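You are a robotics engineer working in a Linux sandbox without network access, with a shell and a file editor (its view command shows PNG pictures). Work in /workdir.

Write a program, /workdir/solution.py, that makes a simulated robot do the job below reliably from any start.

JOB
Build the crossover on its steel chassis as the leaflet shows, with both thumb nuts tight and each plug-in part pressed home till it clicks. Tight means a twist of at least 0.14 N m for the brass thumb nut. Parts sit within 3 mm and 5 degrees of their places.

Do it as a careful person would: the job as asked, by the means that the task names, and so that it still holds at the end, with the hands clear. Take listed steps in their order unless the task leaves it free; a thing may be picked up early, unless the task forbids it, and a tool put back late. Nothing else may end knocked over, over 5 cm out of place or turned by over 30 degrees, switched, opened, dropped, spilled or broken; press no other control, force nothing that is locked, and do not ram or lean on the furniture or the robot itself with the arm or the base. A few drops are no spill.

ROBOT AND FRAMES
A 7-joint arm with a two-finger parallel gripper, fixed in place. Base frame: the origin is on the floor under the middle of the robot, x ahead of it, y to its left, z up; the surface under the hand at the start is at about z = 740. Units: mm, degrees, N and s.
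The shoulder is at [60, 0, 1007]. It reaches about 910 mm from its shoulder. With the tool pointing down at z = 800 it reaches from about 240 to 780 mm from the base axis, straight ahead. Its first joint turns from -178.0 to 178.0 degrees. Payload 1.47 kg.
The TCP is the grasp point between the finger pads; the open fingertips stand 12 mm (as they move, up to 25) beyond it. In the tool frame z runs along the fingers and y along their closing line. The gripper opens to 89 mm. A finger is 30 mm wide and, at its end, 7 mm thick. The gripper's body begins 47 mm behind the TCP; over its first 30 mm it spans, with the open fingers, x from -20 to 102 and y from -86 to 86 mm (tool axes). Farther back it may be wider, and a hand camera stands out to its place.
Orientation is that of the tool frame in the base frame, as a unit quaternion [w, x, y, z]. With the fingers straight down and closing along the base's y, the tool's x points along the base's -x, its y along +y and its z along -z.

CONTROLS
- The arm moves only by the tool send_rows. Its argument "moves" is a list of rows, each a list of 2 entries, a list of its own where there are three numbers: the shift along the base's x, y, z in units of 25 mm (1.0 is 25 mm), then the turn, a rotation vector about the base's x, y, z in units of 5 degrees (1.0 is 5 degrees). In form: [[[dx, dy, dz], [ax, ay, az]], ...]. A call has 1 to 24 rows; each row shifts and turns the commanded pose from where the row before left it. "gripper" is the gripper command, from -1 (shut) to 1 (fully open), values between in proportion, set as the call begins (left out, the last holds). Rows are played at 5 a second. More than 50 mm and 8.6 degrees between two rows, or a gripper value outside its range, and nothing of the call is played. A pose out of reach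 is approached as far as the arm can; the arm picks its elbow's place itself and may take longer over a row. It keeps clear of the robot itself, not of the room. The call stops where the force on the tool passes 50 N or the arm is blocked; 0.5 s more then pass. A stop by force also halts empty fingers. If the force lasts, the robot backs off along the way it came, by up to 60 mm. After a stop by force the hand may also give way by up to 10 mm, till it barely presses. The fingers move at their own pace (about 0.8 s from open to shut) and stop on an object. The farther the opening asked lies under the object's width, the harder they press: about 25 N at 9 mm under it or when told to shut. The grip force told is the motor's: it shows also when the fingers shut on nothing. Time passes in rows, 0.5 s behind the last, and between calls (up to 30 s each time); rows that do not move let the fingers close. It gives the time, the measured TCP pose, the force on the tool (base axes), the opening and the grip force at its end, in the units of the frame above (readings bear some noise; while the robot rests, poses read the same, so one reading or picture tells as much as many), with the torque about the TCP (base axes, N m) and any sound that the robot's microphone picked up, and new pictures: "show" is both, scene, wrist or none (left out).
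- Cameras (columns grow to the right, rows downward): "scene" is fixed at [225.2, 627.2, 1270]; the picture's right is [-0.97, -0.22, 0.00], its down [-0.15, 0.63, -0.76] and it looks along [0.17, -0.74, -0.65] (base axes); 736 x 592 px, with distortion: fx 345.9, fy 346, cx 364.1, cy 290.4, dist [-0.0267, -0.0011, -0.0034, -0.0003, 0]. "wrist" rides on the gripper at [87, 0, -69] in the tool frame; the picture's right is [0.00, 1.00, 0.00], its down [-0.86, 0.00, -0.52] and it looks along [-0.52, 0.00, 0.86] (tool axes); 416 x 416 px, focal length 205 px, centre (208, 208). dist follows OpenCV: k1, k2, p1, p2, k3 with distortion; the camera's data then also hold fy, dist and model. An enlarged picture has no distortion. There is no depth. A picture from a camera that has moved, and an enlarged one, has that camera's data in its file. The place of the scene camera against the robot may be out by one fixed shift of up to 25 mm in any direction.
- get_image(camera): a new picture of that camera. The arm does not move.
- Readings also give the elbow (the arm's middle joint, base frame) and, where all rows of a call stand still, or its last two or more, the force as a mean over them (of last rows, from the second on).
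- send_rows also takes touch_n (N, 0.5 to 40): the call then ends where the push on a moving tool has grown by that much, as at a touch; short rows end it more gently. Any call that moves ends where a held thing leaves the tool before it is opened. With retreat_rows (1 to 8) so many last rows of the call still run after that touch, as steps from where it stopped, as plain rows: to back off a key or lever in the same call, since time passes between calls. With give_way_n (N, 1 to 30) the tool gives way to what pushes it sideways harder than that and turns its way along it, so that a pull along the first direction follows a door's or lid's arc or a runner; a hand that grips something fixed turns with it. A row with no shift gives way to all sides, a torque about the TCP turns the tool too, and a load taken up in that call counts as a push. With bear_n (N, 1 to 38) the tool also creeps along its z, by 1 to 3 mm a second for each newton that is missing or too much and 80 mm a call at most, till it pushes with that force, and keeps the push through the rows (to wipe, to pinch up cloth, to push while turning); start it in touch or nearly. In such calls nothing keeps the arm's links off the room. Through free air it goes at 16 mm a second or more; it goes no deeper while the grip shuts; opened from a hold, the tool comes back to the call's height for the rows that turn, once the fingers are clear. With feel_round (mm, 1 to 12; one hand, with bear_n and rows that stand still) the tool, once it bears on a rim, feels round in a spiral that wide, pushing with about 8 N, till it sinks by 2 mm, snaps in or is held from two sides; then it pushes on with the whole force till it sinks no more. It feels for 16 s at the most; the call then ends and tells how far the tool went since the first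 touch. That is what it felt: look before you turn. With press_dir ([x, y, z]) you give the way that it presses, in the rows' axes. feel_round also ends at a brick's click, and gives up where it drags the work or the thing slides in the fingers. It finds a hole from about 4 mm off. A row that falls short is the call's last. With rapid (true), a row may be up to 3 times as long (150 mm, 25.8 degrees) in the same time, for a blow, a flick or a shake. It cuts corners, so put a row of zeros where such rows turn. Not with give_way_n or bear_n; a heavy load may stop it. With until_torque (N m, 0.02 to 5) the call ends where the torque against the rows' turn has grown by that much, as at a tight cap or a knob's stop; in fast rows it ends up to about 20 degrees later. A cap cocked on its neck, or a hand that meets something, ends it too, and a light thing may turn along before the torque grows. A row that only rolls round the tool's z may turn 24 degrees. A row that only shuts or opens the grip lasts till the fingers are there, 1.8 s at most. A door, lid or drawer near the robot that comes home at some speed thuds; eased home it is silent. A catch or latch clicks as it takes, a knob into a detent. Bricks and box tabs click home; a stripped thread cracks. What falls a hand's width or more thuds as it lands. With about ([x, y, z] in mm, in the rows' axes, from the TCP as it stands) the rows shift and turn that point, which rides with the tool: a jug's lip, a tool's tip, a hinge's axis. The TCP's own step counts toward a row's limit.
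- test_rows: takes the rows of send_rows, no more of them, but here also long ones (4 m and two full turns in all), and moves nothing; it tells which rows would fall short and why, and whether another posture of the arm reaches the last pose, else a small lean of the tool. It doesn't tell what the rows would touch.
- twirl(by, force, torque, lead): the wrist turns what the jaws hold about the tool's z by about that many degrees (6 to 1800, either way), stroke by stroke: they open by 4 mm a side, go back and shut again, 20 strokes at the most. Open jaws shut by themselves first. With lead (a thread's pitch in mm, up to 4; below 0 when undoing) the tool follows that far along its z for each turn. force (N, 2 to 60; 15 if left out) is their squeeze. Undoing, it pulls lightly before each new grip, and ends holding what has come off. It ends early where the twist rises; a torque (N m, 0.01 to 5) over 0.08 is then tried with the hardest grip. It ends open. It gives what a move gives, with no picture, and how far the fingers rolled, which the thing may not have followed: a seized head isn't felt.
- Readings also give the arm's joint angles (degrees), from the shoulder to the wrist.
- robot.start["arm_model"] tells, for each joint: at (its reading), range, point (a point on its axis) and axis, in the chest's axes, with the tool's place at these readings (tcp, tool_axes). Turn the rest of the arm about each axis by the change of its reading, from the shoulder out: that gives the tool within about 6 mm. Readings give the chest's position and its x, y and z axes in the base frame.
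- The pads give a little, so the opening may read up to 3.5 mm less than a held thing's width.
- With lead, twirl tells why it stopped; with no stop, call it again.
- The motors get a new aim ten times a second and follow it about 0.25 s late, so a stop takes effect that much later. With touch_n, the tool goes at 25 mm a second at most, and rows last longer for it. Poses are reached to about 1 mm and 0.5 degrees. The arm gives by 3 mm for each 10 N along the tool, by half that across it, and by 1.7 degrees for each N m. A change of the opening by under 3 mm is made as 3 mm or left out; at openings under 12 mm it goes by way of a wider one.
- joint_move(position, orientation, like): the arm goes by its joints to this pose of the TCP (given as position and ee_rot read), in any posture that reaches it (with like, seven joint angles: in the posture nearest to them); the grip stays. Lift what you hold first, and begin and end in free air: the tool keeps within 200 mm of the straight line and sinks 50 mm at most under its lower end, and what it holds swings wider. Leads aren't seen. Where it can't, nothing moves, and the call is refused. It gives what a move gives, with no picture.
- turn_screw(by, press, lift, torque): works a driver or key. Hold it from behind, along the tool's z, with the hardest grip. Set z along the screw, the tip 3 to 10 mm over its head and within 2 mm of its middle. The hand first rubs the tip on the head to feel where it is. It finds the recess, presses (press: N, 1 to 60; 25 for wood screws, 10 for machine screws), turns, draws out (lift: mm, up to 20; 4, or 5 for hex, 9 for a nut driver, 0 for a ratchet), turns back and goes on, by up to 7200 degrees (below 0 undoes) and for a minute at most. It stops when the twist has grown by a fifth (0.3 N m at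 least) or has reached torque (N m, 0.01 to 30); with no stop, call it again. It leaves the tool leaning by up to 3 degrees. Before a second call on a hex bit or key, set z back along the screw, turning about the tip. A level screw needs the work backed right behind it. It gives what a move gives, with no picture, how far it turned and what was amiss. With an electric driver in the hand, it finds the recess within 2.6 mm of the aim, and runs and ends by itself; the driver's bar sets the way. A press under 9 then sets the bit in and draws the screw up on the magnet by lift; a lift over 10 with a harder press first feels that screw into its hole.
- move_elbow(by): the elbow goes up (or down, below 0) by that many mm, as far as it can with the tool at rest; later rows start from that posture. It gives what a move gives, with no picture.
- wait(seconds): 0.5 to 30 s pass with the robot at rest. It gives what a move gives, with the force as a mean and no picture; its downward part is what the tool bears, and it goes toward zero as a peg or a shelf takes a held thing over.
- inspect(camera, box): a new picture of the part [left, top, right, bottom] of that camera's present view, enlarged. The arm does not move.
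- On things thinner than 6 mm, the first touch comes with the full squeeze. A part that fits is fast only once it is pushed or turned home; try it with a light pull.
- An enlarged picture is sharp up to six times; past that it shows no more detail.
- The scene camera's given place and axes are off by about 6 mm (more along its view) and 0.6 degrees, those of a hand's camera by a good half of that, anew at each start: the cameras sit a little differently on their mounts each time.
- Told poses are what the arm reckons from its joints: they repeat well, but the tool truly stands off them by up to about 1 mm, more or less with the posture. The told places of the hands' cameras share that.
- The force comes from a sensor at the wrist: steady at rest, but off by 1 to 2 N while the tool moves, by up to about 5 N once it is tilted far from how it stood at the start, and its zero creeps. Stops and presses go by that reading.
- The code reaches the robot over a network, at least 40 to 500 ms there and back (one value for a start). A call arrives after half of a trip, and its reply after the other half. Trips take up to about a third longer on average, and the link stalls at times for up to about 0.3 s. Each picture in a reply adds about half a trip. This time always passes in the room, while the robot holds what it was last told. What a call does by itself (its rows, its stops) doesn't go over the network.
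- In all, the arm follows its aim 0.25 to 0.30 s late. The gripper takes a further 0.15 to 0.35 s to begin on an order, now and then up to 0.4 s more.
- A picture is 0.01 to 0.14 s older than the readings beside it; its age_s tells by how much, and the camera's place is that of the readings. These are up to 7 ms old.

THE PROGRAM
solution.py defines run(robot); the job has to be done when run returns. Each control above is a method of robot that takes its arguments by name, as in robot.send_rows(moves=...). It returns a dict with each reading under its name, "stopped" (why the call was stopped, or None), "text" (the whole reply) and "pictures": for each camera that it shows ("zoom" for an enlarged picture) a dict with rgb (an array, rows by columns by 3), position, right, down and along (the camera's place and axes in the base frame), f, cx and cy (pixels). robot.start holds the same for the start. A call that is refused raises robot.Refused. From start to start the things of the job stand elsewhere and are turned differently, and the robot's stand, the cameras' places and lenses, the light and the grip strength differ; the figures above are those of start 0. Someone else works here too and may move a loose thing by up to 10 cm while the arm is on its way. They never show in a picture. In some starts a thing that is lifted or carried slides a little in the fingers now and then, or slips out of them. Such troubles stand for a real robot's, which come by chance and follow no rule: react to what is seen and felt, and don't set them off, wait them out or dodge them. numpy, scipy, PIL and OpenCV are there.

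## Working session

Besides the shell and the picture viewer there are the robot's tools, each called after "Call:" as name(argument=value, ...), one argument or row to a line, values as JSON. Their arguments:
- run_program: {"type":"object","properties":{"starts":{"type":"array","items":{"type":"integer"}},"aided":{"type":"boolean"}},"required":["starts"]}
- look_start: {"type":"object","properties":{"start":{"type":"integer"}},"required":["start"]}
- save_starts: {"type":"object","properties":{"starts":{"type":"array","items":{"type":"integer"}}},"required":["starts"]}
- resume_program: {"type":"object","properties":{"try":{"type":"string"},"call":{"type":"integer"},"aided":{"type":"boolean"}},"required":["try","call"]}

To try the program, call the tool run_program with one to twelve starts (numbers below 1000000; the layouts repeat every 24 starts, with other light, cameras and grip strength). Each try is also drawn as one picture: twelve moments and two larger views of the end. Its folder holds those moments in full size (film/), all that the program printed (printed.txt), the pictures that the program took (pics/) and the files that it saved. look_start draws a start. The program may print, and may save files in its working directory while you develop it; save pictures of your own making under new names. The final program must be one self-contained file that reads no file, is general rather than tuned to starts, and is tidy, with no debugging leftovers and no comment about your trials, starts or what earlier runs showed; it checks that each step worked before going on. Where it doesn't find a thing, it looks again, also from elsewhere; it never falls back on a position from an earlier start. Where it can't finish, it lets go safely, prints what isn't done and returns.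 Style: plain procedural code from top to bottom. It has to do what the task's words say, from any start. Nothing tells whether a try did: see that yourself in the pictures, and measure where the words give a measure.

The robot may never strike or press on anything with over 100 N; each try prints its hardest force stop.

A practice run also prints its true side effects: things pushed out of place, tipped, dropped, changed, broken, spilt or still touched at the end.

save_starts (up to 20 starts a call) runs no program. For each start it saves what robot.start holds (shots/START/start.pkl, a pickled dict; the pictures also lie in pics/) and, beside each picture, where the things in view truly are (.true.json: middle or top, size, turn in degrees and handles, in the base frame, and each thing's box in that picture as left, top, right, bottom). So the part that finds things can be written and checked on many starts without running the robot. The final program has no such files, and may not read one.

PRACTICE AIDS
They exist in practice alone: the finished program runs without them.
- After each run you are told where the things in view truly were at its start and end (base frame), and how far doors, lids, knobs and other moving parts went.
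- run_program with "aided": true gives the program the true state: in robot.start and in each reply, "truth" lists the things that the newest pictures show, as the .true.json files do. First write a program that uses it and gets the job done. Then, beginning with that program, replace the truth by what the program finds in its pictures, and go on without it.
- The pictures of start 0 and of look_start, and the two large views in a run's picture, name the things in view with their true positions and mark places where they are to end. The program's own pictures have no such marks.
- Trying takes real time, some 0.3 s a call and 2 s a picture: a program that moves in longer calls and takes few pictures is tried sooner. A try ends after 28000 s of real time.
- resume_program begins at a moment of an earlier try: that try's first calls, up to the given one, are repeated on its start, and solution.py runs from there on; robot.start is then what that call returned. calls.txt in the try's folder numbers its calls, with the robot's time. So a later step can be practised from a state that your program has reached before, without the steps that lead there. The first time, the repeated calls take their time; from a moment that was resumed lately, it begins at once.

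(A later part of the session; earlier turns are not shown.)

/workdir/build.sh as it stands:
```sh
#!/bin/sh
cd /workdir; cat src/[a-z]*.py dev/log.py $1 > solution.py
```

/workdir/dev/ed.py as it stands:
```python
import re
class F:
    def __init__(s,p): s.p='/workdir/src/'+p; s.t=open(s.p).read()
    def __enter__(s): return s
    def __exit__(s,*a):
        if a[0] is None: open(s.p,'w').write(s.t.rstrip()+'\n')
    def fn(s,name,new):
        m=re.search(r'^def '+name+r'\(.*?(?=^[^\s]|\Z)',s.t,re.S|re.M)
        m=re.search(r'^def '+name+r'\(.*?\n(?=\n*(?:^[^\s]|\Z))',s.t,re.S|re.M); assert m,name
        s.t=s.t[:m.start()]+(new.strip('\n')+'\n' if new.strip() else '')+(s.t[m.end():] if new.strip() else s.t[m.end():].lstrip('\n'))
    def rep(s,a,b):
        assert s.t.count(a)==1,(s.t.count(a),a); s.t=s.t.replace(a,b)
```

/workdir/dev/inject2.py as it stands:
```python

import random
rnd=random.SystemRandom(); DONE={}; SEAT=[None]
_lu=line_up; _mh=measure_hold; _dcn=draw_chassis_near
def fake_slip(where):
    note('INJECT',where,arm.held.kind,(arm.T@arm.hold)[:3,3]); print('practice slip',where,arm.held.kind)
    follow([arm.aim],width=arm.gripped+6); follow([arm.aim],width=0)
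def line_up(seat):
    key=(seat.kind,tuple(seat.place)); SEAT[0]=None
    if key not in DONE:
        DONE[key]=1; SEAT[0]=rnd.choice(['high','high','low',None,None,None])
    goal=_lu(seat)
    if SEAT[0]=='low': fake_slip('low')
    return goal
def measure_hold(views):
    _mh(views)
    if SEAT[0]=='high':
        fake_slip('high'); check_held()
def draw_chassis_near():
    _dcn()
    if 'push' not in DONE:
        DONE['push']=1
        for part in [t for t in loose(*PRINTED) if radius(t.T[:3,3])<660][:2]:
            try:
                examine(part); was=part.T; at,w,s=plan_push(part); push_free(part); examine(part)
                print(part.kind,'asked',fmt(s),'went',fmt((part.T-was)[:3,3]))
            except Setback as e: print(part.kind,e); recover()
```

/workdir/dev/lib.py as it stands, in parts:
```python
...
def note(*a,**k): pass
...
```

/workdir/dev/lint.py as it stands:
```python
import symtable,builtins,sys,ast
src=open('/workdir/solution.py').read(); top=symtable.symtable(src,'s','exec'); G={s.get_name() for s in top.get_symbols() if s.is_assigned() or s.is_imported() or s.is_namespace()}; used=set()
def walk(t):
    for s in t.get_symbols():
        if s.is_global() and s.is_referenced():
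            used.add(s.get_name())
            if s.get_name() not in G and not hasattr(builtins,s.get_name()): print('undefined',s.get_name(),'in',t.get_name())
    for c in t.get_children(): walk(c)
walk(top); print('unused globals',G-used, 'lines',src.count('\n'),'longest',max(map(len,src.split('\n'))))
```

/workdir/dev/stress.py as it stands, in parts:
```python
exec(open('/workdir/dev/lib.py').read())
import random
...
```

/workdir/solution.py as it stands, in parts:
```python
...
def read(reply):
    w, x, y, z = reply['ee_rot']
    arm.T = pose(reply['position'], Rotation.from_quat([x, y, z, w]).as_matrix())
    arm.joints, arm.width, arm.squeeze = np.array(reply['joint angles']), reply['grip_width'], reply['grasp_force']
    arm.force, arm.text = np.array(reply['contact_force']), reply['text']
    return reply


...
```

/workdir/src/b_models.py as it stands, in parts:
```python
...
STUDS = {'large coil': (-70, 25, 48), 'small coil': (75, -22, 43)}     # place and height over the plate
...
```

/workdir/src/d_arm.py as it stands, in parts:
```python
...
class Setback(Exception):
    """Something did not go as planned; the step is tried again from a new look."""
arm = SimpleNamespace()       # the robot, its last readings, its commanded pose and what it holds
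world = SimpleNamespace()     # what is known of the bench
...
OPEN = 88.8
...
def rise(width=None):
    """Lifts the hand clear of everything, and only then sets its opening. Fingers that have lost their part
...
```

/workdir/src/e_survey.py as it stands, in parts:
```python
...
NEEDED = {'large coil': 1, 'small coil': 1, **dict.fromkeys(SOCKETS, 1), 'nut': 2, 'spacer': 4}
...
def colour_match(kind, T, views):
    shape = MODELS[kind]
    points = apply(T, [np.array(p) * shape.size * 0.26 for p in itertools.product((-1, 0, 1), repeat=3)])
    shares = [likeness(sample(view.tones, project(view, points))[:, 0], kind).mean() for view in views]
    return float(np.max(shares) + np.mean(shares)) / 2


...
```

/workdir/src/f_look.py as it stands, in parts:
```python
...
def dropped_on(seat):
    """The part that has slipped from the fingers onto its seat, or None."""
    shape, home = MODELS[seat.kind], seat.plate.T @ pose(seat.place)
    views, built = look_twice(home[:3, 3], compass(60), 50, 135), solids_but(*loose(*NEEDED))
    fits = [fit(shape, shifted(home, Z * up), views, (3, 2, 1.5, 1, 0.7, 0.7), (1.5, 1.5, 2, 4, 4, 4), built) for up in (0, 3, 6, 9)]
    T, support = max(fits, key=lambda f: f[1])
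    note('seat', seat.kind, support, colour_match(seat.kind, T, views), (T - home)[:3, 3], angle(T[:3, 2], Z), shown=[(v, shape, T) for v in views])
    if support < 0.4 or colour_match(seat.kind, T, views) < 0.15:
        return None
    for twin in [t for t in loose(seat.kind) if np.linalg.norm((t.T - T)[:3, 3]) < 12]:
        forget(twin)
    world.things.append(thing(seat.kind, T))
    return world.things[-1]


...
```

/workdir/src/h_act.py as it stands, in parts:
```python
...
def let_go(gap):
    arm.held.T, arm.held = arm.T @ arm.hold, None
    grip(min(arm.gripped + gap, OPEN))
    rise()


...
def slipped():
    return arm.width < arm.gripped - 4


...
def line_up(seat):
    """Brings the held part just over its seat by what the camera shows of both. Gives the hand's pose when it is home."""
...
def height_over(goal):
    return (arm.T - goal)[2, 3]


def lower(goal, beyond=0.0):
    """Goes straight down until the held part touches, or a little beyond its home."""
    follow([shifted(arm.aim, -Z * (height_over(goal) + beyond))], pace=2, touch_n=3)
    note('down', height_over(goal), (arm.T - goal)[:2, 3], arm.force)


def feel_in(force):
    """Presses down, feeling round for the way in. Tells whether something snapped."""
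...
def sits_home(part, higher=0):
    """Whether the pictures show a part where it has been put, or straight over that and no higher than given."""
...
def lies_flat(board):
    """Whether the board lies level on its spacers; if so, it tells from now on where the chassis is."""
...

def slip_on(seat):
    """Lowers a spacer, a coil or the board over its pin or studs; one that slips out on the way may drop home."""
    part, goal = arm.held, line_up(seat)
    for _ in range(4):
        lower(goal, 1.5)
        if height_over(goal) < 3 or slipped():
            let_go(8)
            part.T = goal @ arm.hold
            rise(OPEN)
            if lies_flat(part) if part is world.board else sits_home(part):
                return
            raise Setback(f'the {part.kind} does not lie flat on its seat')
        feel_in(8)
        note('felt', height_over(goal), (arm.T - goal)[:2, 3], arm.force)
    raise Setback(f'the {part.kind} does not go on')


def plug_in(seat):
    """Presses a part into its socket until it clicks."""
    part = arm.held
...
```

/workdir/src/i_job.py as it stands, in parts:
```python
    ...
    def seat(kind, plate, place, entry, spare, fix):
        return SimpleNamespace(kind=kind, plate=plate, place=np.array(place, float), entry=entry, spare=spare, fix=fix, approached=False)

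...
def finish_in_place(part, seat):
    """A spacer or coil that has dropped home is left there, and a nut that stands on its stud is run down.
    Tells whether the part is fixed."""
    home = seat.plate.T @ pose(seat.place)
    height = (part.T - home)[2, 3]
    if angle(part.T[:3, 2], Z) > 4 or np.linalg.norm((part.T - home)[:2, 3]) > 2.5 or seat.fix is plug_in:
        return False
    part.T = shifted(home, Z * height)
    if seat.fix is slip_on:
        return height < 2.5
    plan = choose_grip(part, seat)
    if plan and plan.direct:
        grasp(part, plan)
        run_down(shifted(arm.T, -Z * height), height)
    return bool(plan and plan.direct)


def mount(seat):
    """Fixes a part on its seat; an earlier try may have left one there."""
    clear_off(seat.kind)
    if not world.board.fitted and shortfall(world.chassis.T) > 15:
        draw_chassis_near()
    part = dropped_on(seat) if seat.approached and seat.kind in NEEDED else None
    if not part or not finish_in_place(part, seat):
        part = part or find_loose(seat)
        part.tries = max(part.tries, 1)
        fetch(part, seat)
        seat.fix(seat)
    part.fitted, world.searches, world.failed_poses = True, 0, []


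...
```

```bash
cd /workdir && cat > /tmp/e1.py <<'EOF'
import sys; sys.path.insert(0,'/workdir/dev')
from ed import F
with F('h_act.py') as f:
    f.fn('slip_on','''def slip_on(seat):
    """Lowers a spacer, a coil or the board over its pin or studs; one that slips out on the way may drop home.
    A brush on the way is passed over: only a part that sinks no further is felt in."""
    part, goal = arm.held, line_up(seat)
    for _ in range(9):
        was = height_over(goal)
        lower(goal, 1.5)
        if height_over(goal) < 3 or slipped():
            let_go(8)
            part.T = goal @ arm.hold
            rise(OPEN)
            if lies_flat(part) if part is world.board else sits_home(part):
                return
            raise Setback(f'the {part.kind} does not lie flat on its seat')
        if was - height_over(goal) < 1.5:
            feel_in(8)
            note('felt', height_over(goal), (arm.T - goal)[:2, 3], arm.force)
    raise Setback(f'the {part.kind} does not go on')
''')
with F('f_look.py') as f:
    f.rep('''    """The part that has slipped from the fingers onto its seat, or None."""''','''    """The spacer, coil or nut that has slipped from the fingers onto its pin or stud, or None."""''')
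    f.rep('colour_match(seat.kind, T, views) < 0.15','colour_match(seat.kind, T, views) < 0.1')
with F('i_job.py') as f:
    f.rep("> 2.5 or seat.fix is plug_in:","> 2.5:")
    f.rep("if seat.approached and seat.kind in NEEDED else None","if seat.approached and seat.kind in ('spacer', 'nut', *STUDS) else None")
EOF
python3 /tmp/e1.py && python3 dev/lint.py; grep -h " down " runs/017_start{27,48}/trace.txt | cut -c1-80 | head -40
```

```text
unused globals set() lines 1979 longest 284
* 84 down 0.29 [0.10 0.29] [0.10 0.10 0.10]
* 110 down 0.14 [-0.09 0.22] [0.40 0.10 0.50]
* 166 down 0.03 [0.04 -0.39] [0.10 0.20 0.20]
* 193 down -0.14 [0.66 0.46] [0.10 0.10 0.50]
* 222 down -0.01 [-0.27 0.01] [0.30 0.10 -1.50]
* 251 down 19.6 [0.06 -0.48] [0.40 -0.50 -2.50]
* 254 down -0.61 [1.76 -0.78] [-1.80 -0.70 5.8]
* 299 down -0.11 [0.40 -0.12] [-0.10 0.10 0.20]
* 349 down 6.4 [0.04 -0.49] [1.80 -0.30 -3.6]
* 383 down 8.3 [-0.33 0.33] [0.00 0.40 0.50]
* 442 down 1.08 [0.24 0.16] [-1.30 -0.40 2.30]
* 493 down 1.27 [0.20 -0.49] [-0.30 -0.10 0.30]
* 560 down 1.22 [0.36 -0.09] [-0.60 -0.60 0.30]
* 614 down 3.7 [0.19 0.19] [-0.90 -0.60 0.30]
* 662 down 1.73 [0.34 -0.12] [-0.70 -0.50 0.70]
* 712 down 3.5 [0.25 -0.46] [-1.00 -0.50 0.10]
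* 759 down 4.4 [0.63 0.25] [-1.10 -0.50 0.20]
* 101 down -0.12 [0.02 0.28] [0.10 -0.50 0.20]
* 143 down 0.00 [-0.02 -0.19] [0.10 -0.20 0.40]
* 197 down 0.19 [0.49 -0.10] [-0.30 -0.70 1.90]
* 221 down -0.19 [0.07 -0.28] [0.30 -0.30 -0.10]
* 250 down 0.63 [-0.02 0.00] [-0.20 0.00 -2.40]
* 297 down 31.6 [-0.03 -0.49] [0.00 0.20 -1.90]
* 299 down -0.08 [-0.53 0.51] [-0.20 0.00 -2.20]
* 342 down 0.40 [0.05 0.24] [-0.30 -0.20 0.20]
* 368 down 6.3 [0.10 0.41] [0.40 0.20 0.10]
* 399 down 6.0 [-0.81 0.16] [-0.30 0.60 -0.10]
* 455 down 1.83 [-0.01 -0.20] [-0.10 0.50 0.70]
* 527 down 3.6 [-0.08 0.17] [-0.10 -0.10 -0.30]
* 574 down 1.68 [-0.20 0.36] [0.10 0.00 0.50]
* 623 down 1.82 [-0.18 0.12] [-0.20 0.00 0.20]
* 670 down 1.46 [0.25 -0.06] [0.00 -0.20 0.50]
* 752 down 4.2 [0.20 0.16] [-0.40 0.10 0.00]
* 858 down 3.4 [0.55 0.04] [0.20 0.20 0.40]
```

```bash
cd /workdir && python3 - <<'EOF'
s=open('dev/inject2.py').read()
s=s[:s.index('def draw_chassis_near')].replace("; _dcn=draw_chassis_near","")
s=s.replace("""SEAT[0]=rnd.choice(['high','high','low',None,None,None])""","""SEAT[0]=rnd.choice(['high','high','low',None,None] if seat.kind in('nut','spacer',*STUDS) else ['high','low',None,None,None,None,None,None])""")
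open('dev/inject3.py','w').write(s)
EOF
./build.sh dev/inject3.py && python3 -m py_compile solution.py
```

```text
(no output)
```

Call:
run_program(
  starts=[112,113,114,115,120,121,122,123],
)

```text
start 112: the program ran to its end; ended at 2452 s after 1199 calls; force stops 0; side effects: none; picture: runs/022_start112/film.png
truly, at the start (base frame, mm): crossover chassis middle [693.0, 70.0, 770.0], turned -90.0 degrees; nylon spacer middle [537.0, 306.0, 746.0], turned 12.0 degrees; nylon spacer middle [544.0, 219.0, 746.0], turned 110.0 degrees; circuit board middle [527.0, 376.0, 769.0], turned -16.0 degrees; large copper coil middle [740.0, -135.0, 760.0], turned -90.0 degrees; small copper coil middle [761.0, -300.0, 757.0], turned -83.0 degrees; brass thumb nut middle [793.0, -253.0, 750.0], turned -5.0 degrees; brass thumb nut middle [612.0, -349.0, 746.0], turned -16.0 degrees; can capacitor middle [638.0, -95.0, 761.0], turned 36.0 degrees; can capacitor middle [656.0, -190.0, 758.0], turned 5.0 degrees; film capacitor middle [532.0, -254.0, 754.0], turned 29.0 degrees; film capacitor middle [635.0, -149.0, 755.0], turned -122.0 degrees; ceramic resistor middle [614.0, -290.0, 754.0], turned 111.0 degrees; ceramic resistor middle [568.0, -169.0, 754.0], turned 45.0 degrees; terminal plug middle [675.0, -283.0, 756.0], turned -148.0 degrees; component board middle [665.0, -210.0, 744.0], turned -90.0 degrees
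truly, at the end (base frame, mm): crossover chassis middle [642.0, 68.0, 770.0], turned -91.0 degrees; circuit board middle [641.0, 69.0, 775.0], turned -91.0 degrees; large copper coil middle [667.0, 137.0, 779.0], turned -177.0 degrees; small copper coil middle [618.0, -6.0, 777.0], turned 77.0 degrees; brass thumb nut middle [619.0, -7.0, 793.0], turned 35.0 degrees; brass thumb nut middle [668.0, 138.0, 798.0], turned -63.0 degrees; can capacitor middle [685.0, 38.0, 787.0], turned -134.0 degrees; can capacitor middle [680.0, -6.0, 783.0], turned -146.0 degrees; film capacitor middle [686.0, 84.0, 781.0], turned -91.0 degrees; film capacitor middle [596.0, 45.0, 779.0], turned 89.0 degrees; ceramic resistor middle [618.0, 141.0, 777.0], turned 89.0 degrees; ceramic resistor middle [587.0, 138.0, 777.0], turned -90.0 degrees; terminal plug middle [596.0, 89.0, 778.0], turned -90.0 degrees; circuit board rest middle [665.0, 360.0, 750.0], turned -90.0 degrees; crossover leaflet middle [923.0, 142.0, 873.0], turned -97.0 degrees; component board middle [665.0, -210.0, 744.0], turned -90.0 degrees
practice slip high spacer
Setback: the spacer has slipped out.
practice slip high spacer
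Setback: the spacer has slipped out.
practice slip low spacer
practice slip high large coil
Setback: the large coil has slipped out.
Setback: a move was cut short: stopped in row 11: the held thing left the tool; the commanded pose is now the measured one.
Setback: the small coil is no longer there.
Setback: the small coil is not where it was.
practice slip high small coil
Setback: the small coil has slipped out.
Setback: a move was cut short: stopped in row 4: the held thing left the tool; the commanded pose is now the measured one.
Setback: a move was cut short: stopped in row 4: the held thing left the tool; the commanded pose is now the measured one.
practice slip high nut
Setback: the nut has slipped out.
practice slip low blue can
practice slip high white resistor
Setback: the white resistor has slipped out.
Setback: the fingers met something at the white resistor: stopped in row 12: the force on the tool changed by as much as was asked; the commanded pose now lies on the row's line, as far along as the tool got.
Setback: a swing was cut short: the held thing left the tool; the commanded pose is now the measured one.
The crossover is built.

start 113: the program ran to its end; ended at 1896 s after 1027 calls; force stops 0; side effects: none; picture: runs/022_start113/film.png
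truly, at the start (base frame, mm): crossover chassis middle [629.0, 184.0, 770.0], turned 11.0 degrees; nylon spacer middle [499.0, 396.0, 746.0], turned -169.0 degrees; nylon spacer middle [569.0, 585.0, 754.0], turned 135.0 degrees; nylon spacer middle [535.0, 358.0, 746.0], turned -92.0 degrees; circuit board middle [672.0, 422.0, 772.0], turned -162.0 degrees; large copper coil middle [674.0, -14.0, 760.0], turned -116.0 degrees; small copper coil middle [740.0, -115.0, 757.0], turned -90.0 degrees; brass thumb nut middle [795.0, -220.0, 748.0], turned -102.0 degrees; brass thumb nut middle [569.0, -239.0, 748.0], turned -148.0 degrees; can capacitor middle [775.0, -54.0, 761.0], turned 3.0 degrees; can capacitor middle [522.0, -114.0, 750.0], turned -83.0 degrees; film capacitor middle [525.0, -159.0, 753.0], turned -175.0 degrees; film capacitor middle [676.0, -97.0, 755.0], turned -105.0 degrees; ceramic resistor middle [546.0, -64.0, 754.0], turned 173.0 degrees; ceramic resistor middle [631.0, -172.0, 754.0], turned -93.0 degrees; terminal plug middle [668.0, -141.0, 756.0], turned -140.0 degrees
truly, at the end (base frame, mm): crossover chassis middle [596.0, 176.0, 770.0], turned 16.0 degrees; circuit board middle [596.0, 175.0, 775.0], turned 16.0 degrees; large copper coil middle [522.0, 180.0, 779.0], turned -115.0 degrees; small copper coil middle [674.0, 177.0, 777.0], turned -59.0 degrees; brass thumb nut middle [522.0, 180.0, 798.0], turned -117.0 degrees; brass thumb nut middle [674.0, 176.0, 793.0], turned 109.0 degrees; can capacitor middle [613.0, 226.0, 787.0], turned -142.0 degrees; can capacitor middle [656.0, 235.0, 783.0], turned -107.0 degrees; film capacitor middle [569.0, 214.0, 781.0], turned 16.0 degrees; film capacitor middle [632.0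, 139.0, 779.0], turned 16.0 degrees; ceramic resistor middle [534.0, 132.0, 777.0], turned -164.0 degrees; ceramic resistor middle [547.0, 104.0, 777.0], turned 17.0 degrees; terminal plug middle [590.0, 127.0, 778.0], turned -164.0 degrees; component board middle [665.0, -110.0, 744.0], turned -90.0 degrees; crossover leaflet middle [947.0, 178.0, 873.0], turned -86.0 degrees; circuit board rest middle [680.0, 463.0, 750.0], turned -90.0 degrees
practice slip low spacer
practice slip low spacer
practice slip high spacer
Setback: the spacer has slipped out.
practice slip high board
Setback: the board has slipped out.
Setback: a move was cut short: stopped in row 4: the held thing left the tool; the commanded pose is now the measured one.
practice slip low nut
practice slip high nut
Setback: the nut has slipped out.
Setback: a move was cut short: stopped in row 1: the held thing left the tool; the commanded pose is now the measured one.
practice slip high red capacitor
Setback: the red capacitor has slipped out.
Setback: the fingers did not close on the grey resistor as they should.
Setback: the grey resistor is not where it was.
The crossover is built.

start 114: the program ran to its end; ended at 1883 s after 889 calls; force stops 0; side effects: none; picture: runs/022_start114/film.png
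truly, at the start (base frame, mm): crossover chassis middle [599.0, 219.0, 770.0], turned 166.0 degrees; nylon spacer middle [481.0, 636.0, 746.0], turned 99.0 degrees; nylon spacer middle [549.0, 414.0, 754.0], turned -40.0 degrees; circuit board middle [507.0, 476.0, 768.0], turned 32.0 degrees; large copper coil middle [760.0, 4.0, 760.0], turned 28.0 degrees; small copper coil middle [741.0, -90.0, 757.0], turned 91.0 degrees; brass thumb nut middle [757.0, -192.0, 751.0], turned 180.0 degrees; brass thumb nut middle [658.0, -197.0, 746.0], turned 21.0 degrees; can capacitor middle [692.0, 33.0, 761.0], turned 41.0 degrees; can capacitor middle [608.0, -122.0, 758.0], turned -28.0 degrees; film capacitor middle [660.0, -95.0, 762.0], turned -90.0 degrees; film capacitor middle [551.0, -81.0, 755.0], turned 81.0 degrees; ceramic resistor middle [612.0, -21.0, 754.0], turned 25.0 degrees; ceramic resistor middle [528.0, -26.0, 746.0], turned -113.0 degrees; terminal plug middle [551.0, -135.0, 756.0], turned 153.0 degrees; blue shorts middle [453.0, -343.0, 830.0], its own corners (two of the hem, then the upper outer ends) [[473.0, -299.0, 807.0], [324.0, -316.0, 765.0], [343.0, -412.0, 773.0], [486.0, -419.0, 764.0]], the middle of its top edge [385.0, -355.0, 780.0], 18% lying open
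truly, at the end (base frame, mm): crossover chassis middle [568.0, 220.0, 770.0], turned 172.0 degrees; circuit board middle [568.0, 220.0, 775.0], turned 172.0 degrees; large copper coil middle [634.0, 184.0, 779.0], turned 169.0 degrees; small copper coil middle [497.0, 252.0, 777.0], turned 87.0 degrees; brass thumb nut middle [497.0, 252.0, 793.0], turned -108.0 degrees; brass thumb nut middle [633.0, 185.0, 798.0], turned -85.0 degrees; can capacitor middle [532.0, 181.0, 787.0], turned -62.0 degrees; can capacitor middle [489.0, 191.0, 783.0], turned 101.0 degrees; film capacitor middle [578.0, 173.0, 781.0], turned -9.0 degrees; film capacitor middle [551.0, 268.0, 779.0], turned -9.0 degrees; ceramic resistor middle [643.0, 233.0, 777.0], turned 172.0 degrees; ceramic resistor middle [643.0, 264.0, 777.0], turned -9.0 degrees; terminal plug middle [595.0, 261.0, 778.0], turned -8.0 degrees; circuit board rest middle [665.0, 510.0, 750.0], turned -90.0 degrees; crossover leaflet middle [912.0, 258.0, 873.0], turned -91.0 degrees; component board middle [665.0, -60.0, 744.0], turned -90.0 degrees
Setback: the fingers met something at the spacer: stopped in row 12: the force on the tool changed by as much as was asked; the commanded pose now lies on the row's line, as far along as the tool got.
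practice slip high large coil
Setback: the large coil has slipped out.
practice slip high small coil
Setback: the small coil has slipped out.
practice slip high nut
Setback: the nut has slipped out.
practice slip high nut
Setback: the nut has slipped out.
practice slip high red capacitor
Setback: the red capacitor has slipped out.
practice slip high terminal plug
Setback: the terminal plug has slipped out.
The crossover is built.

start 115: the program ran to its end; ended at 1567 s after 828 calls; force stops 0; side effects: none; picture: runs/022_start115/film.png
truly, at the start (base frame, mm): crossover chassis middle [762.0, 161.0, 770.0], turned 97.0 degrees; nylon spacer middle [693.0, 322.0, 749.0], turned -105.0 degrees; nylon spacer middle [592.0, 319.0, 746.0], turned -157.0 degrees; circuit board middle [656.0, 466.0, 769.0], turned 92.0 degrees; large copper coil middle [774.0, -45.0, 760.0], turned -96.0 degrees; small copper coil middle [841.0, -132.0, 756.0], turned 68.0 degrees; brass thumb nut middle [843.0, -219.0, 750.0], turned 52.0 degrees; brass thumb nut middle [688.0, -226.0, 754.0], turned 123.0 degrees; can capacitor middle [720.0, -30.0, 768.0], turned -90.0 degrees; can capacitor middle [517.0, -113.0, 750.0], turned 175.0 degrees; film capacitor middle [577.0, -172.0, 749.0], turned 87.0 degrees; film capacitor middle [697.0, -184.0, 755.0], turned -175.0 degrees; ceramic resistor middle [648.0, -59.0, 754.0], turned 51.0 degrees; ceramic resistor middle [706.0, -146.0, 754.0], turned 157.0 degrees; terminal plug middle [625.0, -175.0, 759.0], turned -90.0 degrees; component board middle [715.0, -110.0, 744.0], turned -90.0 degrees
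truly, at the end (base frame, mm): crossover chassis middle [644.0, 165.0, 770.0], turned 105.0 degrees; circuit board middle [645.0, 165.0, 775.0], turned 105.0 degrees; large copper coil middle [638.0, 92.0, 779.0], turned -13.0 degrees; small copper coil middle [646.0, 243.0, 777.0], turned -56.0 degrees; brass thumb nut middle [647.0, 244.0, 793.0], turned 97.0 degrees; brass thumb nut middle [638.0, 91.0, 798.0], turned 45.0 degrees; can capacitor middle [595.0, 183.0, 787.0], turned -74.0 degrees; can capacitor middle [587.0, 226.0, 783.0], turned 5.0 degrees; film capacitor middle [605.0, 138.0, 781.0], turned 105.0 degrees; film capacitor middle [682.0, 199.0, 779.0], turned -76.0 degrees; ceramic resistor middle [686.0, 101.0, 777.0], turned 104.0 degrees; ceramic resistor middle [715.0, 113.0, 777.0], turned 104.0 degrees; terminal plug middle [693.0, 157.0, 778.0], turned 105.0 degrees; crossover leaflet middle [995.0, 117.0, 873.0], turned -92.0 degrees; component board middle [715.0, -110.0, 744.0], turned -90.0 degrees; circuit board rest middle [715.0, 460.0, 750.0], turned -90.0 degrees
practice slip high spacer
Setback: the spacer has slipped out.
practice slip low spacer
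practice slip high spacer
Setback: the spacer has slipped out.
practice slip high large coil
Setback: the large coil has slipped out.
practice slip low small coil
practice slip low nut
practice slip high nut
Setback: the nut has slipped out.
practice slip low yellow capacitor
The crossover is built.

start 120: the program ran to its end; ended at 1727 s after 922 calls; force stops 0; side effects: none; picture: runs/022_start120/film.png
truly, at the start (base frame, mm): crossover chassis middle [600.0, 127.0, 770.0], turned 11.0 degrees; nylon spacer middle [696.0, 490.0, 754.0], turned -6.0 degrees; nylon spacer middle [536.0, 353.0, 746.0], turned 178.0 degrees; nylon spacer middle [528.0, 266.0, 746.0], turned -168.0 degrees; circuit board middle [523.0, 415.0, 765.0], turned 16.0 degrees; large copper coil middle [766.0, -64.0, 760.0], turned 43.0 degrees; small copper coil middle [798.0, -175.0, 754.0], turned -166.0 degrees; brass thumb nut middle [724.0, -177.0, 754.0], turned 160.0 degrees; brass thumb nut middle [651.0, -292.0, 746.0], turned -123.0 degrees; can capacitor middle [584.0, 23.0, 753.0], turned -54.0 degrees; can capacitor middle [669.0, -243.0, 758.0], turned 76.0 degrees; film capacitor middle [594.0, -236.0, 757.0], turned 30.0 degrees; film capacitor middle [677.0, -146.0, 755.0], turned -161.0 degrees; ceramic resistor middle [574.0, -128.0, 754.0], turned -45.0 degrees; ceramic resistor middle [531.0, -216.0, 746.0], turned 102.0 degrees; terminal plug middle [571.0, -188.0, 756.0], turned -156.0 degrees
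truly, at the end (base frame, mm): crossover chassis middle [600.0, 127.0, 770.0], turned 11.0 degrees; nylon spacer middle [509.0, 47.0, 757.0], turned -25.0 degrees; circuit board middle [599.0, 128.0, 775.0], turned 11.0 degrees; large copper coil middle [526.0, 138.0, 779.0], turned 57.0 degrees; small copper coil middle [678.0, 121.0, 777.0], turned -135.0 degrees; brass thumb nut middle [527.0, 138.0, 798.0], turned 171.0 degrees; brass thumb nut middle [678.0, 120.0, 793.0], turned 140.0 degrees; can capacitor middle [620.0, 177.0, 787.0], turned -119.0 degrees; can capacitor middle [664.0, 182.0, 783.0], turned -22.0 degrees; film capacitor middle [575.0, 169.0, 781.0], turned 11.0 degrees; film capacitor middle [632.0, 88.0, 779.0], turned 11.0 degrees; ceramic resistor middle [534.0, 90.0, 777.0], turned 11.0 degrees; ceramic resistor middle [544.0, 60.0, 777.0], turned 11.0 degrees; terminal plug middle [589.0, 80.0, 778.0], turned 12.0 degrees; component board middle [665.0, -160.0, 744.0], turned -90.0 degrees; crossover leaflet middle [937.0, 121.0, 873.0], turned -89.0 degrees
practice slip high spacer
Setback: the spacer has slipped out.
practice slip high spacer
Setback: the spacer has slipped out.
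practice slip high spacer
Setback: the spacer has slipped out.
practice slip high large coil
Setback: the large coil has slipped out.
practice slip high nut
Setback: the nut has slipped out.
practice slip high blue can
Setback: a move was cut short: stopped in row 3: the force on the tool changed by as much as was asked; the commanded pose now lies on the row's line, as far along as the tool got.
practice slip high yellow capacitor
Setback: a move was cut short: stopped in row 3: the force on the tool changed by as much as was asked; the commanded pose now lies on the row's line, as far along as the tool got.
practice slip low grey resistor
The crossover is built.

start 121: the program ran to its end; ended at 1846 s after 1048 calls; force stops 1, the hardest at 50 N; side effects: none; picture: runs/022_start121/film.png
truly, at the start (base frame, mm): crossover chassis middle [715.0, 170.0, 770.0], turned -90.0 degrees; nylon spacer middle [508.0, 558.0, 746.0], turned 96.0 degrees; nylon spacer middle [624.0, 321.0, 746.0], turned -64.0 degrees; circuit board middle [565.0, 402.0, 768.0], turned -172.0 degrees; large copper coil middle [820.0, -10.0, 760.0], turned 50.0 degrees; small copper coil middle [719.0, -3.0, 757.0], turned -80.0 degrees; brass thumb nut middle [786.0, -183.0, 754.0], turned 85.0 degrees; brass thumb nut middle [691.0, -239.0, 748.0], turned 5.0 degrees; can capacitor middle [762.0, -259.0, 753.0], turned -100.0 degrees; can capacitor middle [582.0, -144.0, 754.0], turned -149.0 degrees; film capacitor middle [728.0, -97.0, 757.0], turned 144.0 degrees; film capacitor middle [677.0, -101.0, 755.0], turned -74.0 degrees; ceramic resistor middle [576.0, -59.0, 751.0], turned -27.0 degrees; ceramic resistor middle [733.0, -192.0, 754.0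], turned -18.0 degrees; terminal plug middle [670.0, -171.0, 756.0], turned 90.0 degrees; component board middle [715.0, -110.0, 744.0], turned -90.0 degrees
truly, at the end (base frame, mm): crossover chassis middle [638.0, 171.0, 770.0], turned -81.0 degrees; nylon spacer middle [563.0, 266.0, 757.0], turned 22.0 degrees; circuit board middle [639.0, 171.0, 775.0], turned -82.0 degrees; large copper coil middle [652.0, 244.0, 779.0], turned -45.0 degrees; small copper coil middle [628.0, 93.0, 777.0], turned 9.0 degrees; brass thumb nut middle [628.0, 94.0, 793.0], turned 93.0 degrees; brass thumb nut middle [653.0, 244.0, 798.0], turned -82.0 degrees; can capacitor middle [686.0, 147.0, 787.0], turned -131.0 degrees; can capacitor middle [689.0, 103.0, 783.0], turned -155.0 degrees; film capacitor middle [681.0, 193.0, 781.0], turned -82.0 degrees; film capacitor middle [597.0, 140.0, 779.0], turned 98.0 degrees; ceramic resistor middle [604.0, 238.0, 777.0], turned -82.0 degrees; ceramic resistor middle [574.0, 230.0, 777.0], turned -82.0 degrees; terminal plug middle [591.0, 184.0, 778.0], turned -81.0 degrees; circuit board rest middle [715.0, 460.0, 750.0], turned -90.0 degrees; component board middle [715.0, -110.0, 744.0], turned -90.0 degrees
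practice slip low spacer
practice slip high spacer
Setback: the spacer has slipped out.
practice slip high spacer
Setback: the spacer has slipped out.
practice slip high large coil
Setback: the large coil has slipped out.
practice slip low small coil
practice slip high nut
Setback: the nut has slipped out.
practice slip low nut
Setback: a move was cut short: stopped in row 1: the force on the tool passed its limit at 50 N (the readings are from after the stop); the commanded pose is now the measured one.
practice slip low grey resistor
Setback: the grey resistor has slipped out.
practice slip low terminal plug
The crossover is built.

start 122: the program ran to its end; ended at 1698 s after 796 calls; force stops 0; side effects: none; picture: runs/022_start122/film.png
truly, at the start (base frame, mm): crossover chassis middle [617.0, 18.0, 770.0], turned 87.0 degrees; nylon spacer middle [500.0, 254.0, 746.0], turned 76.0 degrees; nylon spacer middle [485.0, 391.0, 746.0], turned -169.0 degrees; nylon spacer middle [606.0, 170.0, 746.0], turned 76.0 degrees; circuit board middle [620.0, 294.0, 772.0], turned 164.0 degrees; large copper coil middle [754.0, -198.0, 760.0], turned -93.0 degrees; small copper coil middle [750.0, -278.0, 757.0], turned -93.0 degrees; brass thumb nut middle [785.0, -365.0, 754.0], turned 65.0 degrees; brass thumb nut middle [701.0, -355.0, 754.0], turned -93.0 degrees; can capacitor middle [682.0, -161.0, 761.0], turned 27.0 degrees; can capacitor middle [681.0, -249.0, 764.0], turned -93.0 degrees; film capacitor middle [644.0, -283.0, 757.0], turned -9.0 degrees; film capacitor middle [528.0, -349.0, 747.0], turned -70.0 degrees; ceramic resistor middle [620.0, -214.0, 754.0], turned -149.0 degrees; ceramic resistor middle [657.0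, -352.0, 754.0], turned -163.0 degrees; terminal plug middle [542.0, -233.0, 748.0], turned 113.0 degrees
truly, at the end (base frame, mm): crossover chassis middle [617.0, 18.0, 770.0], turned 87.0 degrees; circuit board middle [617.0, 18.0, 775.0], turned 87.0 degrees; large copper coil middle [589.0, -52.0, 779.0], turned 2.0 degrees; small copper coil middle [642.0, 92.0, 777.0], turned 179.0 degrees; brass thumb nut middle [642.0, 92.0, 793.0], turned 62.0 degrees; brass thumb nut middle [589.0, -51.0, 798.0], turned -117.0 degrees; can capacitor middle [575.0, 50.0, 787.0], turned 116.0 degrees; can capacitor middle [581.0, 94.0, 783.0], turned -146.0 degrees; film capacitor middle [571.0, 4.0, 781.0], turned 87.0 degrees; film capacitor middle [663.0, 40.0, 779.0], turned -93.0 degrees; ceramic resistor middle [638.0, -55.0, 777.0], turned 87.0 degrees; ceramic resistor middle [669.0, -53.0, 777.0], turned 87.0 degrees; terminal plug middle [661.0, -4.0, 778.0], turned 87.0 degrees; crossover leaflet middle [922.0, 63.0, 873.0], turned -91.0 degrees; component board middle [675.0, -269.0, 744.0], turned -93.0 degrees; circuit board rest middle [665.0, 310.0, 750.0], turned -90.0 degrees
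practice slip high spacer
Setback: the spacer has slipped out.
practice slip high spacer
Setback: the spacer has slipped out.
practice slip high spacer
Setback: the spacer has slipped out.
practice slip low board
practice slip high large coil
Setback: the large coil has slipped out.
practice slip high nut
Setback: the nut has slipped out.
practice slip low black can
The crossover is built.

start 123: the program ran to its end; ended at 1915 s after 885 calls; force stops 0; side effects: none; picture: runs/022_start123/film.png
truly, at the start (base frame, mm): crossover chassis middle [615.0, 236.0, 770.0], turned 90.0 degrees; nylon spacer middle [496.0, 468.0, 746.0], turned 179.0 degrees; nylon spacer middle [399.0, 557.0, 746.0], turned -55.0 degrees; circuit board middle [641.0, 516.0, 772.0], turned 67.0 degrees; large copper coil middle [763.0, 8.0, 760.0], turned 175.0 degrees; small copper coil middle [794.0, -75.0, 755.0], turned -28.0 degrees; brass thumb nut middle [762.0, -187.0, 750.0], turned -178.0 degrees; brass thumb nut middle [555.0, -179.0, 754.0], turned 132.0 degrees; can capacitor middle [696.0, 79.0, 757.0], turned 51.0 degrees; can capacitor middle [564.0, -10.0, 758.0], turned -48.0 degrees; film capacitor middle [631.0, -19.0, 757.0], turned -83.0 degrees; film capacitor middle [625.0, -145.0, 760.0], turned -90.0 degrees; ceramic resistor middle [541.0, -75.0, 754.0], turned 172.0 degrees; ceramic resistor middle [612.0, -83.0, 754.0], turned 100.0 degrees; terminal plug middle [525.0, -130.0, 748.0], turned -113.0 degrees
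truly, at the end (base frame, mm): crossover chassis middle [590.0, 223.0, 770.0], turned 82.0 degrees; circuit board middle [590.0, 223.0, 775.0], turned 82.0 degrees; large copper coil middle [555.0, 157.0, 779.0], turned -132.0 degrees; small copper coil middle [622.0, 294.0, 777.0], turned -122.0 degrees; brass thumb nut middle [622.0, 294.0, 793.0], turned 63.0 degrees; brass thumb nut middle [555.0, 157.0, 798.0], turned 74.0 degrees; can capacitor middle [550.0, 259.0, 787.0], turned -121.0 degrees; can capacitor middle [560.0, 302.0, 783.0], turned 156.0 degrees; film capacitor middle [543.0, 213.0, 781.0], turned -98.0 degrees; film capacitor middle [638.0, 241.0, 779.0], turned 83.0 degrees; ceramic resistor middle [604.0, 148.0, 777.0], turned 82.0 degrees; ceramic resistor middle [635.0, 148.0, 777.0], turned -98.0 degrees; terminal plug middle [632.0, 197.0, 778.0], turned -98.0 degrees; crossover leaflet middle [931.0, 254.0, 873.0], turned -88.0 degrees; component board middle [665.0, -60.0, 744.0], turned -90.0 degrees; circuit board rest middle [665.0, 510.0, 750.0], turned -90.0 degrees
practice slip low spacer
practice slip low spacer
practice slip low spacer
practice slip high board
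Setback: the board has slipped out.
practice slip high nut
Setback: the nut has slipped out.
practice slip high nut
Setback: the nut has slipped out.
practice slip high red capacitor
Setback: the red capacitor has slipped out.
practice slip low grey resistor
Setback: the grey resistor has slipped out.
The crossover is built.
```

```bash
cd /workdir; n=$(grep -n "passed its limit" runs/022_start121/trace.txt | head -1 | cut -d: -f1); sed -n $((n-16)),$((n+14))p runs/022_start121/trace.txt | cut -c1-420
```

```text
* 777 down 3.2 [0.63 -0.12] [-0.80 -0.10 -1.10]
778 1460.5 send_rows {'moves': 6, 'bear_n': 26, 'feel_round': 3, 'press_dir': [0, 0, -1]} p[596.4, 140.5, 803.0] f[0.1, 0.8, -0.9] m[-0.16, 0.06, 0.01] w15.1 j[12, 27, 2, 110, -1, 41, -83] ['mean force: [-2.21, 0.06, 6.82]', 'the tool went since the first touch: [-1.2, -0.3, -1.2]', 'heard: snap', 'stopped in row 6: it sank and bears again, or is held from two sides; the commanded pose is now the measured one']
* 778 pressed True -0.53 [-0.87 -0.42] [0.10 0.80 -0.90]
779 1461.7 send_rows {'moves': 1, 'gripper': -0.49} p[596.3, 140.3, 803.0] f[-0.9, -0.1, -0.9] m[0.0, -0.11, 0.04] w22.8 j[12, 27, 2, 110, 0, 41, -84] ['mean force: [-0.39, 0.19, -0.9]']
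780 1462.9 send_rows {'moves': 3} p[596.7, 140.3, 844.3] f[-0.6, -0.3, -1.3] m[0.03, -0.06, 0.03] w22.8 j[12, 23, 3, 109, 0, 46, -84] 
781 1464.7 send_rows {'moves': 1, 'gripper': 1.0} p[596.9, 140.3, 844.3] f[-0.5, -0.2, -1.3] m[0.01, -0.06, 0.03] w88.7 j[12, 23, 3, 109, 0, 46, -84] ['mean force: [-0.57, -0.28, -1.21]']
* 782 home red capacitor 0.86 [0.15 0.08 -0.33] 0.09 pic[163]
783 1466.0 joint_move {} p[567.6, -81.1, 844.2] f[-0.8, 0.0, -0.9] m[-0.02, -0.08, 0.03] w88.7 j[-10, 17, 0, 116, 0, 46, -93] 
785 1467.5 joint_move {} p[569.7, -155.1, 843.9] f[-0.6, -0.3, -1.1] m[0.01, -0.06, 0.03] w88.7 j[-16, 20, -1, 112, 0, 48, -68] 
* 786 examine white resistor 0.47 [575.5 -58.8 749.9] [0.46 0.89 0.02] 0.52 pic[164, 165]
* 786 plan white resistor [-0.48 -0.88 -0.00] 20.9 False 62.0 -111.3 9.0
787 1469.4 send_rows {'moves': 1, 'gripper': 0.26} p[570.3, -154.3, 844.3] f[-0.7, -0.1, -1.0] m[-0.01, -0.07, 0.03] w55.9 j[-16, 20, -1, 112, 0, 48, -68] ['mean force: [-0.55, -0.13, -1.0]']
788 1473.4 joint_move {} p[568.4, -71.5, 845.9] f[-0.7, -0.3, -1.2] m[0.05, -0.1, 0.02] w55.9 j[-7, 16, -4, 119, 14, 43, 98] 
789 1475.2 send_rows {'moves': 6, 'touch_n': 8} p[568.6, -72.9, 821.0] f[-0.4, -0.3, -0.8] m[0.03, -0.07, 0.03] w55.9 j[-10, 18, 0, 121, 14, 39, 97] 
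* 790 hover white resistor 0.40 [0.00 0.29 0.00] pic[166]
791 1478.8 send_rows {'moves': 13, 'touch_n': 4} p[572.2, -67.2, 775.5] f[-0.9, 0.0, -0.8] m[0.0, -0.12, 0.01] w55.9 j[-11, 25, 1, 120, 15, 35, 89] 
792 1480.1 send_rows {'moves': 1, 'gripper': -1.0} p[572.4, -67.3, 777.5] f[-0.5, -0.2, -1.0] m[0.03, -0.07, 0.02] w8.0 j[-11, 24, 1, 119, 15, 35, 89] ['mean force: [-0.9, -0.25, 1.12]', 'stops so far: 1, the hardest at 50 N', 'stopped in row 1: the force on the tool passed its limit at 50 N (the readings are from after the stop); the commanded pose is now the measured one']
* 792 SETBACK a move was cut short: stopped in row 1: the force on the tool passed its limit at 50 N (the readings are from after the stop); the commanded pose is now the measured one
793 1481.5 send_rows {'moves': 4} p[572.1, -66.9, 846.6] f[-0.6, 0.0, -1.2] m[0.02, -0.08, 0.01] w0.0 j[-10, 16, 0, 118, 13, 44, 92] ['stops so far: 1, the hardest at 50 N']
794 1483.3 send_rows {'moves': 1, 'gripper': 1.0} p[572.6, -67.2, 846.2] f[-0.8, -0.1, -1.1] m[0.03, -0.1, 0.02] w88.7 j[-10, 17, 0, 118, 13, 44, 92] ['mean force: [-0.71, -0.06, -1.16]', 'stops so far: 1, the hardest at 50 N']
795 1484.5 joint_move {} p[567.6, -27.2, 843.7] f[-0.8, -0.2, -1.0] m[0.01, -0.1, 0.03] w88.7 j[-1, 16, -2, 118, 1, 46, 112] ['stops so far: 1, the hardest at 50 N']
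797 1486.3 joint_move {} p[595.1, 20.9, 843.0] f[-0.8, -0.2, -0.9] m[0.01, -0.1, 0.04] w88.7 j[3, 21, 0, 111, 0, 48, 68] ['stops so far: 1, the hardest at 50 N']
* 798 examine white resistor 0.54 [560.5 -49.1 747.3] [0.39 0.92 -0.02] 0.60 pic[167, 168]
* 798 plan white resistor [-0.39 -0.92 -0.00] 18.9 False 62.0 -105.8 17.0
799 1488.3 send_rows {'moves': 1, 'gripper': 0.26} p[595.0, 20.9, 843.1] f[-0.8, -0.2, -0.8] m[0.01, -0.09, 0.03] w55.9 j[3, 21, 0, 111, 0, 48, 68] ['mean force: [-0.82, -0.14, -0.85]', 'stops so far: 1, the hardest at 50 N']
800 1489.7 joint_move {} p[550.9, -71.2, 846.5] f[-0.7, -0.1, -1.2] m[0.03, -0.1, 0.0] w55.9 j[-13, 13, -1, 123, 25, 44, 81] ['stops so far: 1, the hardest at 50 N']
801 1491.7 send_rows {'moves': 7, 'touch_n': 8} p[551.4, -72.4, 812.4] f[-0.7, -0.2, -1.1] m[0.06, -0.09, 0.02] w55.9 j[-13, 17, 0, 124, 27, 40, 78] ['stops so far: 1, the hardest at 50 N']
* 802 hover white resistor 0.56 [-0.02 0.24 0.00] pic[169]
803 1495.0 send_rows {'moves': 13, 'touch_n': 4} p[556.1, -59.1, 769.6] f[-0.7, -0.3, -1.3] m[0.07, -0.1, 0.01] w55.9 j[-13, 23, 1, 124, 30, 34, 76] ['stops so far: 1, the hardest at 50 N']
804 1496.7 send_rows {'moves': 1, 'gripper': -1.0} p[555.9, -59.1, 769.6] f[-0.7, -0.4, -1.3] m[0.09, -0.11, 0.01] w46.1 j[-12, 23, 1, 124, 30, 34, 76] ['mean force: [-0.65, -0.33, -1.19]', 'stops so far: 1, the hardest at 50 N']
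* 804 grip white resistor 0.10 [-0.11 0.09 0.28]
```

```bash
cd /workdir && grep -H " seat " runs/022_*/trace.txt | cut -c10-130; grep -c felt runs/022_*/trace.txt
```

```text
start112/trace.txt:* 128 seat spacer 0.88 0.52 [-0.59 -0.53 -0.06] 0.16 pic[29, 30]
start112/trace.txt:* 284 seat spacer 0.64 0.52 [0.06 0.25 0.28] 0.27 pic[62, 63]
start112/trace.txt:* 379 seat large coil 0.47 0.71 [-0.64 -0.74 -0.54] 3.6 pic[85, 86]
start112/trace.txt:* 463 seat small coil 0.35 0.71 [0.52 -1.05 -1.56] 3.7 pic[105, 106]
start112/trace.txt:* 517 seat nut 0.08 0.00 [-0.34 0.12 10.5] 0.73 pic[119, 120]
start112/trace.txt:* 567 seat nut 0.07 0.00 [0.10 -0.18 8.1] 0.56 pic[129, 130]
start112/trace.txt:* 704 seat nut 0.65 0.80 [1.05 -0.63 6.0] 0.14 pic[155, 156]
start113/trace.txt:* 252 seat spacer 0.82 0.67 [-0.50 0.05 0.42] 0.35 pic[48, 49]
start113/trace.txt:* 541 seat nut 0.67 0.75 [-0.98 0.46 6.8] 0.94 pic[110, 111]
start114/trace.txt:* 320 seat large coil 0.82 0.73 [-0.36 -0.65 0.47] 0.12 pic[71, 72]
start114/trace.txt:* 355 seat small coil 0.66 0.77 [-0.66 0.16 0.12] 1.09 pic[79, 80]
start114/trace.txt:* 389 seat nut 0.66 0.67 [-0.77 0.21 6.6] 0.37 pic[87, 88]
start114/trace.txt:* 484 seat nut 0.71 0.59 [-0.54 0.44 6.3] 0.38 pic[103, 104]
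start115/trace.txt:* 154 seat spacer 0.72 0.65 [0.17 -0.10 -0.23] 0.11 pic[24, 25]
start115/trace.txt:* 262 seat spacer 0.78 0.68 [-1.42 0.20 0.36] 0.10 pic[49, 50]
start115/trace.txt:* 369 seat large coil 0.86 0.82 [-1.30 0.99 0.12] 0.35 pic[73, 74]
start115/trace.txt:* 506 seat nut 0.44 0.78 [-0.84 0.97 6.7] 1.11 pic[101, 102]
start120/trace.txt:* 126 seat spacer 0.85 0.64 [0.15 1.57 0.29] 0.43 pic[30, 31]
start120/trace.txt:* 170 seat spacer 0.72 0.65 [0.01 0.40 0.00] 0.57 pic[42, 43]
start120/trace.txt:* 261 seat spacer 0.84 0.67 [-1.03 0.28 -0.29] 0.42 pic[64, 65]
start120/trace.txt:* 345 seat large coil 0.70 0.92 [1.23 0.24 0.01] 1.23 pic[83, 84]
start120/trace.txt:* 423 seat nut 0.72 0.62 [0.98 -0.08 6.5] 0.42 pic[101, 102]
start121/trace.txt:* 175 seat spacer 0.73 0.69 [0.70 0.08 -0.23] 0.31 pic[35, 36]
start121/trace.txt:* 264 seat spacer 0.54 0.74 [0.42 0.00 -1.21] 0.72 pic[55, 56]
start121/trace.txt:* 391 seat large coil 0.66 0.81 [-1.32 0.41 -0.31] 0.45 pic[84, 85]
start121/trace.txt:* 475 seat nut 0.64 0.69 [-0.88 0.27 5.9] 1.01 pic[104, 105]
start122/trace.txt:* 122 seat spacer 0.78 0.71 [1.41 -0.25 -0.81] 0.13 pic[28, 29]
start122/trace.txt:* 188 seat spacer 0.78 0.69 [1.01 0.76 -0.47] 0.81 pic[43, 44]
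start122/trace.txt:* 224 seat spacer 0.71 0.67 [0.24 0.87 -0.58] 0.63 pic[51, 52]
start122/trace.txt:* 310 seat large coil 0.68 0.80 [0.51 -1.37 -0.48] 0.02 pic[70, 71]
start122/trace.txt:* 457 seat nut 0.58 0.67 [-0.11 -0.36 5.2] 0.74 pic[101, 102]
start123/trace.txt:* 383 seat nut 0.60 0.86 [-1.27 1.19 6.0] 0.72 pic[90, 91]
start123/trace.txt:* 451 seat nut 0.66 0.83 [-0.27 0.44 5.9] 0.37 pic[101, 102]
runs/022_start112/trace.txt:1
runs/022_start113/trace.txt:4
runs/022_start114/trace.txt:0
runs/022_start115/trace.txt:1
runs/022_start120/trace.txt:1
runs/022_start121/trace.txt:1
runs/022_start122/trace.txt:0
runs/022_start123/trace.txt:1
```

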